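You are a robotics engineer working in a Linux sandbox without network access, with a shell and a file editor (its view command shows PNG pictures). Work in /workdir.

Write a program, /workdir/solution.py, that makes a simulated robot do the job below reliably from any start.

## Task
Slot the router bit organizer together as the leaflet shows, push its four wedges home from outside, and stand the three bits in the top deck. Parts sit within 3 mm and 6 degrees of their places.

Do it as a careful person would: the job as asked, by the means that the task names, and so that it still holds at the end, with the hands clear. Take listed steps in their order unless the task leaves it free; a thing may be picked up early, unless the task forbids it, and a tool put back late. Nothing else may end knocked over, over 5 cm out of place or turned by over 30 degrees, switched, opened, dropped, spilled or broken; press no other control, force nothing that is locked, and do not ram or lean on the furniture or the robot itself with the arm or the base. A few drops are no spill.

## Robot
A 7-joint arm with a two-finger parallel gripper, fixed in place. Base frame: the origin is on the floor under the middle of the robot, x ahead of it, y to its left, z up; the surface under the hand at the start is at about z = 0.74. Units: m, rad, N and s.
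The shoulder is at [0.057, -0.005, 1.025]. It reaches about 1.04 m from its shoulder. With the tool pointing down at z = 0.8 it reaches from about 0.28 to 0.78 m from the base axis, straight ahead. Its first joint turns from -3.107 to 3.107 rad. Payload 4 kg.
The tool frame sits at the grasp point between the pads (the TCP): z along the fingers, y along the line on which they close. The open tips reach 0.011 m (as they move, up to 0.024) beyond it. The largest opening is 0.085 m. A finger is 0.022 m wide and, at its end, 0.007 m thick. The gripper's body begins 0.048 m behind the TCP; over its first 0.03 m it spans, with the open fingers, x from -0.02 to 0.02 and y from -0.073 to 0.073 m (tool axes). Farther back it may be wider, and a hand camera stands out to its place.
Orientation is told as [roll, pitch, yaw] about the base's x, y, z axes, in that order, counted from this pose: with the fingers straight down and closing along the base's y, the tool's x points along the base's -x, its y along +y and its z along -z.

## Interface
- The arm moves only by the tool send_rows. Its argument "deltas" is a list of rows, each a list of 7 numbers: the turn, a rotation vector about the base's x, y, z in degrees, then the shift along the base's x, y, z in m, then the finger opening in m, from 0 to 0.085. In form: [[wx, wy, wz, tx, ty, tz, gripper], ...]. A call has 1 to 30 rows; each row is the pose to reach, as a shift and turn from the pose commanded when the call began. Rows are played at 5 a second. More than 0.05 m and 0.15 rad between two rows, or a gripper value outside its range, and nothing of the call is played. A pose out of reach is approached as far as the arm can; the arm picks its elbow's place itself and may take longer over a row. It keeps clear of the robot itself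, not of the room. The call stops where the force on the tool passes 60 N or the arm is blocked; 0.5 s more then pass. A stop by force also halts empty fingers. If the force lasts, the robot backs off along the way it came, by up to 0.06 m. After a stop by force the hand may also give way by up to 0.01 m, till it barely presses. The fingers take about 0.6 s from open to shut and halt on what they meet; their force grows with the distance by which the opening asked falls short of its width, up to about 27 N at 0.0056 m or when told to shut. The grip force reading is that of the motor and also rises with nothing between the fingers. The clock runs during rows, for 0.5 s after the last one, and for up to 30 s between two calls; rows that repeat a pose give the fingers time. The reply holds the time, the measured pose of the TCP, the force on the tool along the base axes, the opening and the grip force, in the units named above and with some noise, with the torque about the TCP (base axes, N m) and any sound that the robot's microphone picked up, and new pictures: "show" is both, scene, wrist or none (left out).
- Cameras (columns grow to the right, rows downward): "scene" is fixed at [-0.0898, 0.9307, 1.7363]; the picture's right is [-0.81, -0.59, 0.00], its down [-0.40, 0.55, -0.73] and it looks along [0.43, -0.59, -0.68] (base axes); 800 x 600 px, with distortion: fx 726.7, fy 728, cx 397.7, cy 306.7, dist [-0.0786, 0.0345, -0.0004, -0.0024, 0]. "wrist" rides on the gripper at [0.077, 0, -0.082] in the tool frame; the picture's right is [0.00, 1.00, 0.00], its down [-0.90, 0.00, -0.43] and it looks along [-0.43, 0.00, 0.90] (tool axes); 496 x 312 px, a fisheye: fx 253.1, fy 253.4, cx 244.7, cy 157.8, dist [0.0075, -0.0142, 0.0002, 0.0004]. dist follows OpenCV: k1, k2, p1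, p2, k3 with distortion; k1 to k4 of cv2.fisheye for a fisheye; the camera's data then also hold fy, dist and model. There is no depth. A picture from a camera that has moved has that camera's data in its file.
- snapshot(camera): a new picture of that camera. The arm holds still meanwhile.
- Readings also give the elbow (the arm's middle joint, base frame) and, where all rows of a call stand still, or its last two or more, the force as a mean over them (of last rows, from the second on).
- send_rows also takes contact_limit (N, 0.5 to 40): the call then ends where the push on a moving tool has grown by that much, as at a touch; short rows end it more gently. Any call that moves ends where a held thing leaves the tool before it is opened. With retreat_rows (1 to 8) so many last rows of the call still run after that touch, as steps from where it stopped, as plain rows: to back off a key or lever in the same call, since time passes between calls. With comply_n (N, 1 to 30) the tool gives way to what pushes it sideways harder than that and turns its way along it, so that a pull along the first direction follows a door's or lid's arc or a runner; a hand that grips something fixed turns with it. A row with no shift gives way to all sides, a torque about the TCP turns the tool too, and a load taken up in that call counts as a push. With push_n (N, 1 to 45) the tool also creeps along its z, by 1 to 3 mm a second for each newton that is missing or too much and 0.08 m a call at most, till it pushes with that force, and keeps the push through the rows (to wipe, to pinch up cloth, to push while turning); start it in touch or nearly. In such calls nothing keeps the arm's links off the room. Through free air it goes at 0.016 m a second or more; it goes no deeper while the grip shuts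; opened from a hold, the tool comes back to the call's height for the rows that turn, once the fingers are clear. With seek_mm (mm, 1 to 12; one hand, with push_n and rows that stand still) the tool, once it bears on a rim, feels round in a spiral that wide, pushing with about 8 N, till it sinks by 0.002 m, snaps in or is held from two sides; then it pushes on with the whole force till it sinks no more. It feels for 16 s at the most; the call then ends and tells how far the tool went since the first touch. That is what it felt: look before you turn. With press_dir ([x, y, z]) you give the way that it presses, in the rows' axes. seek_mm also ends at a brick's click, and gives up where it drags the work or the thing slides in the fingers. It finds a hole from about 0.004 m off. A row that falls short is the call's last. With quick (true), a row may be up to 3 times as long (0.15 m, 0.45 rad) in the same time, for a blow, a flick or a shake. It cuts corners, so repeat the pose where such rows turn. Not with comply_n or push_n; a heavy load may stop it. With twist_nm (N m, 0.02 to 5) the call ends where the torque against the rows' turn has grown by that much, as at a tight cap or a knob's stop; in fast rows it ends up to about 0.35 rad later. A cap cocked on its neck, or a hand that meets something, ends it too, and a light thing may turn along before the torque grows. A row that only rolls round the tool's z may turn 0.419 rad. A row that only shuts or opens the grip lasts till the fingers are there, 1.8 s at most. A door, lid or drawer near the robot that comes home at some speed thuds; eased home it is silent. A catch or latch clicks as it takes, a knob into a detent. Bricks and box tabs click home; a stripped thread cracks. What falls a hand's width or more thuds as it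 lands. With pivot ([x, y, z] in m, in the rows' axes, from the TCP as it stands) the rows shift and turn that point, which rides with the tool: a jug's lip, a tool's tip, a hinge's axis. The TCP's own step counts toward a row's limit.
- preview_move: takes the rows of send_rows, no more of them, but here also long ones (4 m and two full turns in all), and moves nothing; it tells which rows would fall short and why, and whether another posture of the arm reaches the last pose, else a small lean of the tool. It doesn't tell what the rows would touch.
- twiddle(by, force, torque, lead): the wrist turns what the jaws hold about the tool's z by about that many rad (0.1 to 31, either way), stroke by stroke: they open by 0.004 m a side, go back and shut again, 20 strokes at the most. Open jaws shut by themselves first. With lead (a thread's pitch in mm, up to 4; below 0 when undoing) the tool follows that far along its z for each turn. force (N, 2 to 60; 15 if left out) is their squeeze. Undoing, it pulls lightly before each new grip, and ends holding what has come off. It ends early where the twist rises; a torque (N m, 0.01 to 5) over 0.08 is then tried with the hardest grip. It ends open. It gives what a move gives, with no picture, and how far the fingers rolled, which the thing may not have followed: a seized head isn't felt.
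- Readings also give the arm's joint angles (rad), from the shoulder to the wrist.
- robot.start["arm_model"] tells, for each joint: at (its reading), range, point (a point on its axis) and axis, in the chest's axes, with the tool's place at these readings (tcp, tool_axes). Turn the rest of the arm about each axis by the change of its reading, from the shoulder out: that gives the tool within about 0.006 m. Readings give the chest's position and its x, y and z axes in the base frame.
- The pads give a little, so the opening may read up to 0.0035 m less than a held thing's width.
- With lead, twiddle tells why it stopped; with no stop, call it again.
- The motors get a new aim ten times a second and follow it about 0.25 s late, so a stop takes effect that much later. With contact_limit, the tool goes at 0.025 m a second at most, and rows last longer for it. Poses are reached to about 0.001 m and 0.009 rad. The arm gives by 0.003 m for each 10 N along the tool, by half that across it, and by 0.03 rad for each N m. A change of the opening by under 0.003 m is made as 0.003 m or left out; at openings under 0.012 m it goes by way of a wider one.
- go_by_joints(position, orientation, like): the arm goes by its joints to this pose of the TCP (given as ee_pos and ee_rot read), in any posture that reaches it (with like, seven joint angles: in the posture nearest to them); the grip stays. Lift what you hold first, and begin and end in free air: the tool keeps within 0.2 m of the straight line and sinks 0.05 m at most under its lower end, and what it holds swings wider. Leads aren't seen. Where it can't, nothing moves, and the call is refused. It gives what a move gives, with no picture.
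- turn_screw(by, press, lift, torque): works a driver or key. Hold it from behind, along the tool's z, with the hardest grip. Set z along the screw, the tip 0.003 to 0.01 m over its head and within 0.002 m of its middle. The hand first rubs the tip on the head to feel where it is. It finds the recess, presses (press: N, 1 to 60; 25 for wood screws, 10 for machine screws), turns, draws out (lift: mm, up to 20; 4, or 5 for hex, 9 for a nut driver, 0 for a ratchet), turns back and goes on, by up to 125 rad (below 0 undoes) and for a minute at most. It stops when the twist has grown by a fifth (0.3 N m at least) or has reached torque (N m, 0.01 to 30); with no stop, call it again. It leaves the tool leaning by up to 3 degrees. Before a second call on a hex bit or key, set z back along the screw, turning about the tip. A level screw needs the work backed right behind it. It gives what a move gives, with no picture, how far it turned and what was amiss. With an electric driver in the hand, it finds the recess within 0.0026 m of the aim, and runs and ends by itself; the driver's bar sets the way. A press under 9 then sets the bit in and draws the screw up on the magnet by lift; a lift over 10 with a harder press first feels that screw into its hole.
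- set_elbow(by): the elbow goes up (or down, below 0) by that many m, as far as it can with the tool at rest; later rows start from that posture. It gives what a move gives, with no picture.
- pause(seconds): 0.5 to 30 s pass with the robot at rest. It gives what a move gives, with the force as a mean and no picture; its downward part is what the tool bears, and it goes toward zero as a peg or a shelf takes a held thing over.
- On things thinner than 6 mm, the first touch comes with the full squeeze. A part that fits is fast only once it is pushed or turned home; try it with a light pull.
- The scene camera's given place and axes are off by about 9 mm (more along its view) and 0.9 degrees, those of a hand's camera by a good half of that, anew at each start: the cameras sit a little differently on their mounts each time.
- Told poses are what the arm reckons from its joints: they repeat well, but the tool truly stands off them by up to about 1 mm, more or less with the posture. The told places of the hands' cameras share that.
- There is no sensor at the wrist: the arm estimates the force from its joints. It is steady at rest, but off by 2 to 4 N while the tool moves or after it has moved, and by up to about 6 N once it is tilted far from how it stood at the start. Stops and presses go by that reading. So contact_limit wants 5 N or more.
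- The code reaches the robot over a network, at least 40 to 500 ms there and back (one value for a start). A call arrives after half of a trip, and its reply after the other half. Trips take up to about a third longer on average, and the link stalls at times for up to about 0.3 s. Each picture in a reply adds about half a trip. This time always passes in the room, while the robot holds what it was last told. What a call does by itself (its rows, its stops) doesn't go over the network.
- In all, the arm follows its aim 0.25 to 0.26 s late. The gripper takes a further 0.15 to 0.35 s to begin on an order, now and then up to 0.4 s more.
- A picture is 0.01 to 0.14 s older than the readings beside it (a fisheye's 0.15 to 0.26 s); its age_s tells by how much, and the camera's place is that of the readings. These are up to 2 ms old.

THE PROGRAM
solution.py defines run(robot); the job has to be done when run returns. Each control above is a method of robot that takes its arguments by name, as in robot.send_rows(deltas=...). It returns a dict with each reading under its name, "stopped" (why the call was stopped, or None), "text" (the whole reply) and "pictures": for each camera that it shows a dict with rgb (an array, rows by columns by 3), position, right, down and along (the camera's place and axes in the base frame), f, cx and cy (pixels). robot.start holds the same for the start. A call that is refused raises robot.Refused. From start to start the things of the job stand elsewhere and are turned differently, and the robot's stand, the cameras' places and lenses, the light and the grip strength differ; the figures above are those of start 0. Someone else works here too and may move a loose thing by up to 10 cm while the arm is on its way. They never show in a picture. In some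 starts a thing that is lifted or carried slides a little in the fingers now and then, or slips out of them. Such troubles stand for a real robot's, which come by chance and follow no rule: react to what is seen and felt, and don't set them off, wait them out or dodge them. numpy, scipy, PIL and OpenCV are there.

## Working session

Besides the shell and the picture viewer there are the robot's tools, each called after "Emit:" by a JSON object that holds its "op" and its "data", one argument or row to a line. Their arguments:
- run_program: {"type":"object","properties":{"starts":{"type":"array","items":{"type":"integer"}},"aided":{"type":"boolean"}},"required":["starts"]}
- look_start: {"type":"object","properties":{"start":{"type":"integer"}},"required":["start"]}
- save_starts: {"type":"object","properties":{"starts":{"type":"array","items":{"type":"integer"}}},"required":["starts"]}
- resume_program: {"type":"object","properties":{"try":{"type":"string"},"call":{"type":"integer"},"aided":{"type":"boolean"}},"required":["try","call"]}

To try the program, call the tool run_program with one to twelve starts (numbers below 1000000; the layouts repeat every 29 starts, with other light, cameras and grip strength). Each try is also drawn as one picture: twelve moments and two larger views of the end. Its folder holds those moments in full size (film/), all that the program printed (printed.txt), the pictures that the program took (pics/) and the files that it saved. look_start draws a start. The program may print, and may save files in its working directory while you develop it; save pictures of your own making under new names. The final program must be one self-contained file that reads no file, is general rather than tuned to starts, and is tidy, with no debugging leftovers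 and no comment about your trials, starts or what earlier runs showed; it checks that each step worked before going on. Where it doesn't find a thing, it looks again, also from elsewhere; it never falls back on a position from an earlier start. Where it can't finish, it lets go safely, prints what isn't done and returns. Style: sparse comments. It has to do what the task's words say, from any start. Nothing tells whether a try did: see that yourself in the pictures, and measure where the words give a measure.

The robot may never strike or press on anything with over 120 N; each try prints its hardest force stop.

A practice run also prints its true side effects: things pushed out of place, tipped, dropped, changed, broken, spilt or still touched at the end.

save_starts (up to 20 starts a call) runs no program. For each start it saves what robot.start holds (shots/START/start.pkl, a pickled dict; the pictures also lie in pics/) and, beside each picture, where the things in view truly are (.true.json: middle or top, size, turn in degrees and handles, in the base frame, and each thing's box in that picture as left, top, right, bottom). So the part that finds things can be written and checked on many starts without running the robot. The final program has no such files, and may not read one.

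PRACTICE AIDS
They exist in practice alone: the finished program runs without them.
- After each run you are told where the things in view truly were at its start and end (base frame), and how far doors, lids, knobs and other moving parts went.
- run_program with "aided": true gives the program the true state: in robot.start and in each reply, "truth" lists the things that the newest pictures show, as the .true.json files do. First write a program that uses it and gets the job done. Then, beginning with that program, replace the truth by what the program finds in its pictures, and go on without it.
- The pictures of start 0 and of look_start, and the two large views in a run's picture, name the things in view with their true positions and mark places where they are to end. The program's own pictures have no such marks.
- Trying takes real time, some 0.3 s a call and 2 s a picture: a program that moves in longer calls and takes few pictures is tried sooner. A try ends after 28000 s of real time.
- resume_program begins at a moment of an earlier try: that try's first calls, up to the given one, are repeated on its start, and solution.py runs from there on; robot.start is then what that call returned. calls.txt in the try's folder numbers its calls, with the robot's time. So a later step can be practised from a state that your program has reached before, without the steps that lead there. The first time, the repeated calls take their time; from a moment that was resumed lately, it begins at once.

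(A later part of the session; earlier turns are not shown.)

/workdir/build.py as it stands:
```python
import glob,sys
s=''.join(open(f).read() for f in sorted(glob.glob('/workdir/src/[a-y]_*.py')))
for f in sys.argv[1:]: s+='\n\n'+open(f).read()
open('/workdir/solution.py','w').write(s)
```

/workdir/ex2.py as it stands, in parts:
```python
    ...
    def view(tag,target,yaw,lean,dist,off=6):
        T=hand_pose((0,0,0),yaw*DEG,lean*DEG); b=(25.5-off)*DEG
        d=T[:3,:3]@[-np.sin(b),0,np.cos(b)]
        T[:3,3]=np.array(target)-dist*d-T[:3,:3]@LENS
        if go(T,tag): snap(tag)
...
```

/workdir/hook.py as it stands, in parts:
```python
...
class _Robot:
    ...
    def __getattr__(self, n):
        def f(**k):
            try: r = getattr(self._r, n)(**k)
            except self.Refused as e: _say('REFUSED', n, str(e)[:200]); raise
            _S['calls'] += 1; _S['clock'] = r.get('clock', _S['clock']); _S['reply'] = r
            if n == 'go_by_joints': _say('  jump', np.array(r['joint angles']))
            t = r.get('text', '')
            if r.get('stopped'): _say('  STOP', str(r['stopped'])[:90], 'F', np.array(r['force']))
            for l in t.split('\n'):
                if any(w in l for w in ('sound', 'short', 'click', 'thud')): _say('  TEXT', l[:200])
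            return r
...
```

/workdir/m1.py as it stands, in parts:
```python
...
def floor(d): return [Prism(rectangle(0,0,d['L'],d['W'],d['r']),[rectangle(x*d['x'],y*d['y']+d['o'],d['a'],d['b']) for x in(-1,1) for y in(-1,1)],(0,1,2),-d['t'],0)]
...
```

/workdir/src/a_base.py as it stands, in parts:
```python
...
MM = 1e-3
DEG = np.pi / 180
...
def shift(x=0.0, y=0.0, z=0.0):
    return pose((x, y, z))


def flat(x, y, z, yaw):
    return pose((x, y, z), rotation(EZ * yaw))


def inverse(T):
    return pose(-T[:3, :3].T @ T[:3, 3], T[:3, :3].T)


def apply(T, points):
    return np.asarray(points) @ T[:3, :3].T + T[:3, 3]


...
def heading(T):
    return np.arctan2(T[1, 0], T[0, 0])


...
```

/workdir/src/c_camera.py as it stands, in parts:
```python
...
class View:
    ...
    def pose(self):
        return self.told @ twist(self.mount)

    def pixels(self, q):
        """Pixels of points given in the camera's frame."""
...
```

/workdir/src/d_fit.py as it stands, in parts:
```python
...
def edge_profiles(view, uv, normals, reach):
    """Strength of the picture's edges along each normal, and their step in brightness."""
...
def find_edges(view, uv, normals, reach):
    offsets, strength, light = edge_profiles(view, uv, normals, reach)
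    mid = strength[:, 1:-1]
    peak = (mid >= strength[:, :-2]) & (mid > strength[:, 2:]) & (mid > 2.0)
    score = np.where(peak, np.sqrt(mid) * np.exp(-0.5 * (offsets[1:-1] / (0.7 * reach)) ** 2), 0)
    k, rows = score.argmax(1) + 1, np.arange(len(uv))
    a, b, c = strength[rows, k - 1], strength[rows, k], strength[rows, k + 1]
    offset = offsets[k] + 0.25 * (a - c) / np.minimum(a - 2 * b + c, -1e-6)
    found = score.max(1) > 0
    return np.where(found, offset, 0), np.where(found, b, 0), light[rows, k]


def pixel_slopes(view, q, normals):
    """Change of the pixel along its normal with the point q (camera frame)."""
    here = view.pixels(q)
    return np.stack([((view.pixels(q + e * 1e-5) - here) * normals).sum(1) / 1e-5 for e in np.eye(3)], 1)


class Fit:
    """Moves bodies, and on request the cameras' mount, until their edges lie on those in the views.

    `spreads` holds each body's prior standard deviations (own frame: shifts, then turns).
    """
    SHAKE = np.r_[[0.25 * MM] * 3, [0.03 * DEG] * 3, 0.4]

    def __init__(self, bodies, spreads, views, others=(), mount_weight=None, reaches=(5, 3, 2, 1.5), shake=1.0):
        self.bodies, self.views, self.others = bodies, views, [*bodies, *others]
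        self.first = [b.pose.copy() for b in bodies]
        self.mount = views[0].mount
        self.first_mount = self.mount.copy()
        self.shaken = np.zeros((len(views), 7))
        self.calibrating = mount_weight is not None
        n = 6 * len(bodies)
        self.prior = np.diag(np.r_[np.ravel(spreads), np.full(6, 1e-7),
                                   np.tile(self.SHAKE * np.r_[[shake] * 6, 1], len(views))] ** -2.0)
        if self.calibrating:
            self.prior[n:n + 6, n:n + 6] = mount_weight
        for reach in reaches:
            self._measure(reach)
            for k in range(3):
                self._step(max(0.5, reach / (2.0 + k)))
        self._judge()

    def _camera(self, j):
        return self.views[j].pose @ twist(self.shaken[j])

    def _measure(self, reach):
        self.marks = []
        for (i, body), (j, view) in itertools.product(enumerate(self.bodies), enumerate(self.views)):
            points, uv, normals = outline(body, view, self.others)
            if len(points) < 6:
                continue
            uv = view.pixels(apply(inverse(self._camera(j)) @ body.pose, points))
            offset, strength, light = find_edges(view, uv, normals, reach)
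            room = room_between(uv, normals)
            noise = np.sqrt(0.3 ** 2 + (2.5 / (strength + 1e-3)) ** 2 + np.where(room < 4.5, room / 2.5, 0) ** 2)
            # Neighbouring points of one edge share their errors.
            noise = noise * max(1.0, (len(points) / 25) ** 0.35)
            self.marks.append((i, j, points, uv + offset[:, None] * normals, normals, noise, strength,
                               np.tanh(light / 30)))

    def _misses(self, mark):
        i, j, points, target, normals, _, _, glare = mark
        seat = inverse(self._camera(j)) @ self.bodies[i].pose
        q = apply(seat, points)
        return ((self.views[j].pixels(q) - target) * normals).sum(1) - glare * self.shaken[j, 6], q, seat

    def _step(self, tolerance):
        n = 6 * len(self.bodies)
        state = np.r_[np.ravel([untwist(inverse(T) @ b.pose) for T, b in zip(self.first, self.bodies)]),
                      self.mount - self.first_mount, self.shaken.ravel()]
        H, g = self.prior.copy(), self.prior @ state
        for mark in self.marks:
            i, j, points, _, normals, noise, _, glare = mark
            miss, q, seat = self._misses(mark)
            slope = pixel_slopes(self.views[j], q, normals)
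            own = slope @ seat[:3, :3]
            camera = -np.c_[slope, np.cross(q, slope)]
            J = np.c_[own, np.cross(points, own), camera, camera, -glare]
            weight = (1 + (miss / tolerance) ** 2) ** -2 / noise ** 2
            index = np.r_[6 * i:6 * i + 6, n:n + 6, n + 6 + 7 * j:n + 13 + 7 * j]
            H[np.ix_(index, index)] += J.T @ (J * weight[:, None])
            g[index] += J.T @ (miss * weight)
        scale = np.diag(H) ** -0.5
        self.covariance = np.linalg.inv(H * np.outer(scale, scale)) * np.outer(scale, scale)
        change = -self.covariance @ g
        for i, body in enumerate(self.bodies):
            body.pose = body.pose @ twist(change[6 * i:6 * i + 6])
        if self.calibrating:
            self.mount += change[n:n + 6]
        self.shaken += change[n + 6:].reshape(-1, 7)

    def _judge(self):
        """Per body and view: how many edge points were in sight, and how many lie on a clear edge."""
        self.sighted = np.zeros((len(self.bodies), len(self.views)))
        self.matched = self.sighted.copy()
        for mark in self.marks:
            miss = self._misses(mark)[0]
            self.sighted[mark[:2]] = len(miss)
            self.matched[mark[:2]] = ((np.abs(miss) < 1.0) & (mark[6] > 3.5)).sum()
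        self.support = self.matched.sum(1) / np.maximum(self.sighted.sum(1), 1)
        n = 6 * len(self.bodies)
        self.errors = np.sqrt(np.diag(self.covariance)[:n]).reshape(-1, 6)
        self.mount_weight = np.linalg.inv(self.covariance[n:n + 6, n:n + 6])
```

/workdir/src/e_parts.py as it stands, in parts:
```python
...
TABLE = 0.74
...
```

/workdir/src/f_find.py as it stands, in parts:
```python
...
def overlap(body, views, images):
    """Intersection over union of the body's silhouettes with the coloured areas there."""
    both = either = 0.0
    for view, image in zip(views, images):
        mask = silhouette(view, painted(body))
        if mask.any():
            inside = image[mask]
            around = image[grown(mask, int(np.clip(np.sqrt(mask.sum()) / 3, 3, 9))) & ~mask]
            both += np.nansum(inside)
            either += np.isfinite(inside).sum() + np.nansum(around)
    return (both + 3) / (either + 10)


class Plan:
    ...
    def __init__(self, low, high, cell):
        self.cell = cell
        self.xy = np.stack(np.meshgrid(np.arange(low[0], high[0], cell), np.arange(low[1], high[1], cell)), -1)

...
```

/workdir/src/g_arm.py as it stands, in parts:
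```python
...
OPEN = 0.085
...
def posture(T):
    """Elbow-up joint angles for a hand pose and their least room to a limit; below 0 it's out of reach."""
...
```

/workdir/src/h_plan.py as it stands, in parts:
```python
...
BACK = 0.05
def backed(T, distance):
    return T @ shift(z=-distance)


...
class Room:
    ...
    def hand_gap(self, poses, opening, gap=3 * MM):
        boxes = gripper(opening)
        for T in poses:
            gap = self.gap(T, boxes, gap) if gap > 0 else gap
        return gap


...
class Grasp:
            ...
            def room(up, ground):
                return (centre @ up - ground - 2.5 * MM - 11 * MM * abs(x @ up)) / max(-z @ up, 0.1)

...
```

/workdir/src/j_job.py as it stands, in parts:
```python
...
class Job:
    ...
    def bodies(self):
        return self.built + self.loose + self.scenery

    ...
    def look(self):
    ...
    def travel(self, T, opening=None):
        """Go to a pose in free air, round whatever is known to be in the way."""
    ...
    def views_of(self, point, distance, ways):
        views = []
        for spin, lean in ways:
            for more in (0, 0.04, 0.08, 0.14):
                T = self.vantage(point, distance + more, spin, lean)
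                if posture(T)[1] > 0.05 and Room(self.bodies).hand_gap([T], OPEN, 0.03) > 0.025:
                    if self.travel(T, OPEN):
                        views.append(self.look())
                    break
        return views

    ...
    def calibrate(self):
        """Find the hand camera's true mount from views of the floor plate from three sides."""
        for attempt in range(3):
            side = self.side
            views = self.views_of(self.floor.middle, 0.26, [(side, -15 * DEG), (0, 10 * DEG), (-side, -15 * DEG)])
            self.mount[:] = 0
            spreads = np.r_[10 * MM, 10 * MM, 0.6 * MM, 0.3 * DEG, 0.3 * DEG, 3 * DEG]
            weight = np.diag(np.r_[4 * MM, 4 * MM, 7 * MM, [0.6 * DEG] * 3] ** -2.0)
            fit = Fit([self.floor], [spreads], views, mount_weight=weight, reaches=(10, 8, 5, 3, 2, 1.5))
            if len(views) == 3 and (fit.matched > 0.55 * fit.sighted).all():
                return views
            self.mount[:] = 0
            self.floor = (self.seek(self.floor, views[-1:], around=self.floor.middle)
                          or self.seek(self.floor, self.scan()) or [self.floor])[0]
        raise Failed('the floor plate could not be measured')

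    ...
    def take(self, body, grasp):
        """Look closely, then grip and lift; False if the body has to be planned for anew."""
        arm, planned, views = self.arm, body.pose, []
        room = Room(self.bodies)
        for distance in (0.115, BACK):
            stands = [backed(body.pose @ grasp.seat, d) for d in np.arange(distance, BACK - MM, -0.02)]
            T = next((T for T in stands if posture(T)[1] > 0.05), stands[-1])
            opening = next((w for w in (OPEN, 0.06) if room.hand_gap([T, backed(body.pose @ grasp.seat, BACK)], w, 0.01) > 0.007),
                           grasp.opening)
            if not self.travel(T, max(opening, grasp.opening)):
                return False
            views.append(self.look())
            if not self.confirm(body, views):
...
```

View /workdir/v/a.jpg

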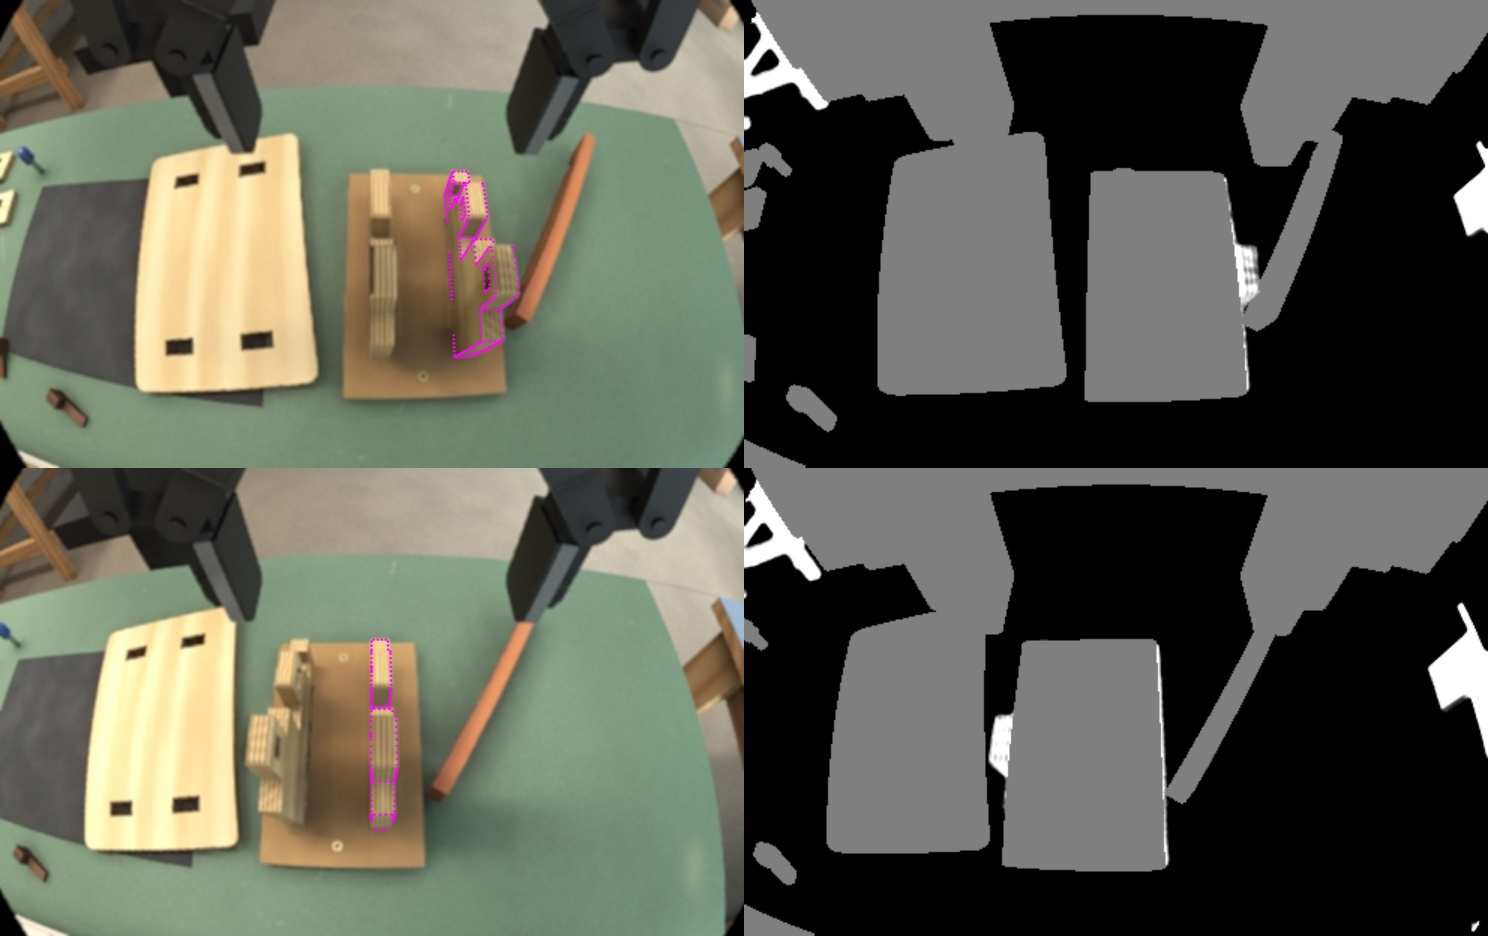

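```bash
cd /workdir && python - <<'EOF'
s=open('src/d_fit.py').read()
s=s.replace("offsets, strength, light = edge_profiles(view, uv, normals, reach)\n","offsets, strength, light = edge_profiles(view, uv, normals, np.ceil(reach.max() * 2) / 2)\n")
s=s.replace("""    peak = (mid >= strength[:, :-2]) & (mid > strength[:, 2:]) & (mid > 2.0)
    score = np.where(peak, np.sqrt(mid) * np.exp(-0.5 * (offsets[1:-1] / (0.7 * reach)) ** 2), 0)
""","""    off = np.abs(offsets[1:-1]) / reach[:, None]
    peak = (mid >= strength[:, :-2]) & (mid > strength[:, 2:]) & (mid > 2.0) & (off < 1)
    score = np.where(peak, np.sqrt(mid) * np.exp(-off ** 2), 0)
""")
s=s.replace("""            uv = view.pixels(apply(inverse(self._camera(j)) @ body.pose, points))
            offset, strength, light = find_edges(view, uv, normals, reach)
""","""            uv, J, index = self._slopes(i, j, points, normals)
            doubt = np.sqrt(J ** 2 @ (1 / np.diag(self.prior)[index[:-1]]))
            offset, strength, light = find_edges(view, uv, normals, np.minimum(reach, 1 + 2.2 * doubt))
""")
a=s.index("    def _misses"); b=s.index("    def _step")
s=s[:a]+'''    def _slopes(self, i, j, points, normals):
        """The points' pixels, how these move along the normals with the unknowns, and which unknowns those are."""
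        seat = inverse(self._camera(j)) @ self.bodies[i].pose
        q = apply(seat, points)
        uv = self.views[j].pixels(q)
        slope = np.stack([((self.views[j].pixels(q + e * 1e-5) - uv) * normals).sum(1) / 1e-5 for e in np.eye(3)], 1)
        own = slope @ seat[:3, :3]
        camera = -np.c_[slope, np.cross(q, slope)]
        n = 6 * len(self.bodies)
        index = np.r_[6 * i:6 * i + 6, n:n + 6, n + 6 + 7 * j:n + 13 + 7 * j]
        return uv, np.c_[own, np.cross(points, own), camera, camera], index

    def _misses(self, mark):
        i, j, points, target, normals, _, _, glare = mark
        uv, J, index = self._slopes(i, j, points, normals)
        return ((uv - target) * normals).sum(1) - glare * self.shaken[j, 6], np.c_[J, -glare], index

'''+s[b:]
a=s.index("            i, j, points, _, normals, noise, _, glare = mark"); b=s.index("            H[np.ix_")
s=s[:a]+'''            miss, J, index = self._misses(mark)
            weight = (1 + (miss / tolerance) ** 2) ** -2 / mark[5] ** 2
'''+s[b:]
a=s.index("def pixel_slopes"); b=s.index("class Fit")
old=s[a:b]; s=s[:a]+s[b:]
s=s.replace("""    def __init__(self, bodies, spreads, views, others=(), mount_weight=None, reaches=(5, 3, 2, 1.5), shake=1.0):""","""    def __init__(self, bodies, spreads, views, others=(), mount_spreads=None, reaches=(5, 3, 2, 1.5)):""")
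a=s.index("        self.calibrating = mount_weight"); b=s.index("        for reach in reaches")
s=s[:a]+'''        self.calibrating = mount_spreads is not None
        self.prior = np.diag(np.r_[np.ravel(spreads), mount_spreads if self.calibrating else np.full(6, 1e-7),
                                   np.tile(self.SHAKE, len(views))] ** -2.0)
'''+s[b:]
s=s.replace("        self.mount_weight = np.linalg.inv(self.covariance[n:n + 6, n:n + 6])\n","")
open('src/d_fit.py','w').write(s)
s=open('src/f_find.py').read()
s=s.replace("return (both + 3) / (either + 10)","return (both + 7) / (either + 10)")
open('src/f_find.py','w').write(s)
s=open('src/j_job.py').read()
s=s.replace("""            spreads = np.r_[10 * MM, 10 * MM, 0.6 * MM, 0.3 * DEG, 0.3 * DEG, 3 * DEG]
            weight = np.diag(np.r_[4 * MM, 4 * MM, 7 * MM, [0.6 * DEG] * 3] ** -2.0)
            fit = Fit([self.floor], [spreads], views, mount_weight=weight, reaches=(10, 8, 5, 3, 2, 1.5))
""","""            self.floor.pose = flat(*self.floor.pose[:2, 3], TABLE + 13.7 * MM, heading(self.floor.pose))
            spreads = np.r_[10 * MM, 10 * MM, 0.5 * MM, 0.3 * DEG, 0.3 * DEG, 3 * DEG]
            fit = Fit([self.floor], [spreads], views, mount_spreads=np.r_[4 * MM, 4 * MM, 7 * MM, [0.6 * DEG] * 3],
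                      reaches=(10, 8, 5, 3, 2, 1.5))
""")
a=s.index("        for distance in (0.115, BACK):"); b=s.index("            views.append(self.look())\n            if not self.confirm")
s=s[:a]+'''        for offsets in ([(0.055, 0.11), (-0.055, 0.11), (0.04, 0.08), (-0.04, 0.08), (0.03, BACK), (-0.03, BACK)], [(0, BACK)]):
            stands = [(body.pose @ grasp.seat @ shift(y=y, z=-back), opening)
                      for y, back in offsets for opening in (OPEN, max(0.06, grasp.opening))]
            stands = [(T, w) for T, w in stands if posture(T)[1] > 0.1 and room.hand_gap([T], w, 0.01) > 0.007]
            if not self.travel(*(stands or [(backed(body.pose @ grasp.seat, BACK), grasp.opening)])[0]):
                return False
'''+s[b:]
open('src/j_job.py','w').write(s)
s=open('hook.py').read()
s=s.replace("_S['calls'] += 1;","_S['calls'] += 1;")
open('hook.py','w').write(s)
EOF
sed -n 1,12p runs/008_start0/calls.txt; tail -2 runs/008_start0/calls.txt; python build.py hook.py
```

```text
1 3.2 s send_rows
2 6.5 s go_by_joints
3 7.7 s send_rows
4 7.8 s snapshot
5 10.0 s send_rows
6 10.1 s snapshot
7 12.4 s send_rows
8 12.5 s snapshot
9 14.9 s send_rows
10 15.0 s snapshot
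11 17.3 s send_rows
12 17.4 s snapshot
61 125.7 s send_rows
62 125.8 s snapshot
```

Emit:
{"op": "run_program", "data": {
  "starts": [0]
}}

```text
start 0: the program ran to its end; ended at 146 s after 85 calls; force stops 0; side effects: none; picture: runs/009_start0/film.png
truly, at the start (base frame, m): organizer floor middle [0.528, 0.263, 0.748], turned 9.0 degrees; stepped cheek middle [0.541, 0.395, 0.798], turned -90.0 degrees; stepped cheek middle [0.541, 0.455, 0.798], turned -90.0 degrees; notched rail middle [0.5, 0.547, 0.758], turned -32.0 degrees; drilled deck middle [0.41, -0.22, 0.746], turned -90.0 degrees; locking wedge middle [0.653, 0.003, 0.751], turned -178.0 degrees; locking wedge middle [0.586, -0.276, 0.75], turned 43.0 degrees; drilled deck middle [0.49, -0.161, 0.746], turned -81.0 degrees; locking wedge middle [0.678, 0.124, 0.75], turned -113.0 degrees; locking wedge middle [0.575, -0.138, 0.75], turned 117.0 degrees; red router bit middle [0.668, -0.323, 0.762], turned 22.0 degrees; yellow router bit middle [0.813, -0.158, 0.765], turned 155.0 degrees; blue router bit middle [0.423, -0.024, 0.766], turned -157.0 degrees; leaflet middle [0.831, 0.168, 0.873], turned -86.0 degrees
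truly, at the end (base frame, m): organizer floor middle [0.527, 0.263, 0.748], turned 9.0 degrees; stepped cheek middle [0.541, 0.395, 0.798], turned -90.0 degrees; stepped cheek middle [0.454, 0.247, 0.799], turned 9.0 degrees; notched rail middle [0.5, 0.547, 0.758], turned -32.0 degrees; drilled deck middle [0.41, -0.22, 0.746], turned -90.0 degrees; locking wedge middle [0.653, 0.003, 0.751], turned -178.0 degrees; locking wedge middle [0.586, -0.276, 0.75], turned 43.0 degrees; drilled deck middle [0.49, -0.161, 0.746], turned -81.0 degrees; locking wedge middle [0.678, 0.124, 0.75], turned -113.0 degrees; locking wedge middle [0.575, -0.138, 0.75], turned 117.0 degrees; red router bit middle [0.668, -0.323, 0.762], turned 22.0 degrees; blue router bit middle [0.423, -0.024, 0.766], turned -157.0 degrees; leaflet middle [0.831, 0.168, 0.873], turned -86.0 degrees
no grasp for the right cheek
```

```bash
cd /workdir && cat runs/009_start0/log.txt
```

```text
6 c2 p0   jump [ 0.86  0.44  0.02  1.34 -0.27  1.42  1.8 ]
22 c14 p5   jump [-0.97  0.44  0.01  1.34 -0.26  1.41  1.79]
42 c22 p8   jump [ 0.73  0.69  0.02  1.36  0.27  1.16 -1.89]
43 c24 p9 survey [ 3.41 -2.13 -5.53  0.12 -0.15  0.12] ['floor', 'cheek', 'cheek', 'deck', 'deck', 'rail', 'red bit', 'yellow bit', 'blue bit', 'wedge', 'wedge', 'wedge', 'wedge', 'rack', 'block', 'leaflet']
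43 c24 p9 FILL 0 ['left cheek', 'right cheek']
43 c24 p9  take cheek [541. 395. 798.] cost 0.1 lean 1 open 30/24 seat [ 0.   8.  70.5] -> left cheek
69 c26 p10   confirm False [0. 0. 0. 0. 0. 0.] z 742.2 [0.75]
91 c42 p18   refind cheek False [541. 395. 798.] [-0.01 -0.    1.  ]
91 c42 p18  took False opening 85.3
91 c42 p18 FILL 1 ['left cheek', 'right cheek']
91 c42 p18  take cheek [541. 455. 798.] cost 0.1 lean 1 open 30/24 seat [ 0.   8.  70.5] -> left cheek
100 c44 p19   confirm True [-0.07  0.39 -0.27  0.34  0.11 -0.2 ] z 742.4 [0.78]
102 c46 p20   confirm True [ 0.16  0.01 -0.04 -0.04 -0.37  0.02] z 742.4 [0.82]
111 c51 p20  took True opening 11.9
119 c53 p20   jump [ 0.59  0.58  0.01  1.7  -0.01  0.87  1.15]
120 c55 p21   hold True [-0.4   0.23 -0.1  -0.08 -0.12  0.14] [0.91]
120 c55 p21   track True [-0.29 -0.15  0.02  0.13 -0.09  0.05] [0.88] [0.88]
122 c57 p22   hold True [-0.39  0.15 -0.36 -0.26 -2.68  0.08] [0.78]
122 c57 p22   track True [ 0.14  0.25  0.24 -0.07 -0.08 -0.02] [0.78] [0.78]
123 c59 p23   hold True [-0.47  0.03 -0.11 -0.05 -0.11  0.03] [0.75]
123 c59 p23   track True [-0.04 -0.7  -0.03  0.03  0.02  0.07] [0.88] [0.88]
125 c60 p23   STOP stopped in row 4: the force on the tool changed by as much as was asked; the commanded pos F [ 1.7  1.1 -0.4]
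125 c60 p23    push short 12.17 F [ 1.7  1.1 -0.4]
126 c62 p24   hold True [ 0.08  0.1  -0.27  0.14 -1.2   0.11] [0.79]
126 c62 p24   track True [-0.02 -0.15 -0.27  0.02  0.04 -0.02] [0.86] [0.86]
127 c64 p25   hold True [-0.06  0.02  0.05  0.04  0.03  0.02] [0.76]
127 c64 p25   track True [-0.08  0.12  0.19 -0.05  0.05 -0.03] [0.91] [0.91]
129 c65 p25   STOP stopped in row 5: the force on the tool changed by as much as was asked; the commanded pos F [-0.8  0.3 -1.3]
129 c65 p25    push short 11.81 F [-0.8  0.3 -1.3]
130 c67 p26   hold True [ 1.28  0.14 -0.04  0.01 -2.2  -0.06] [0.71]
130 c67 p26   track True [ 0.49  0.29 -0.1   0.04  0.03 -0.02] [0.91] [0.91]
131 c69 p27   hold True [-0.42 -0.03 -0.26 -0.03 -0.58 -0.03] [0.71]
131 c69 p27   track True [-0.42 -0.19  0.   -0.08 -0.1  -0.06] [0.94] [0.94]
133 c70 p27   STOP stopped in row 4: the force on the tool changed by as much as was asked; the commanded pos F [ 0.4  0.3 -2. ]
133 c70 p27    push short 12.77 F [ 0.4  0.3 -2. ]
134 c72 p28   hold True [ 0.23 -0.12 -0.06 -0.04 -0.74 -0.01] [0.73]
134 c72 p28   track True [ 0.04  0.43  0.16 -0.06  0.09  0.02] [0.93] [0.93]
135 c74 p29   hold True [-0.31 -0.16 -0.18 -0.07  0.12 -0.01] [0.7]
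135 c74 p29   track True [-0.23 -0.37 -0.1   0.01  0.03  0.1 ] [0.94] [0.94]
137 c75 p29   STOP stopped in row 5: the force on the tool changed by as much as was asked; the commanded pos F [-0.5  1.1 -0.2]
137 c75 p29    push short 12.2 F [-0.5  1.1 -0.2]
138 c77 p30   hold True [ 1.28 -0.06 -0.23  0.27 -0.93  0.11] [0.67]
138 c77 p30   track True [ 0.06 -0.19 -0.01  0.01 -0.08 -0.01] [0.94] [0.94]
139 c79 p31   hold True [1.05 0.17 0.44 0.15 1.73 0.06] [0.88]
139 c79 p31   track True [ 0.13  0.46  0.05  0.09 -0.03  0.02] [0.93] [0.93]
140 c81 p32   hold True [-0.02 -0.02  0.56 -0.02  0.22  0.05] [0.84]
140 c81 p32   track True [ 0.18  0.   -0.14  0.    0.06 -0.06] [0.93] [0.93]
142 c82 p32    push short -0.23 F [0.3 1.8 3.3]
146 c85 p33   track True [-0.3  -0.17 -0.02  0.02  0.23  0.13] [0.91] [ 0.18 -0.02 -0.01  0.01 -0.14  0.08] [0.74]
146 c85 p33 FILL 2 ['right cheek']
146 c85 p33 END real 170 cpu 34
```

```bash
cd /workdir && python rv.py 009_start0 "[9,20,21,22]" 2 1.9
```

```text
(no output)
```

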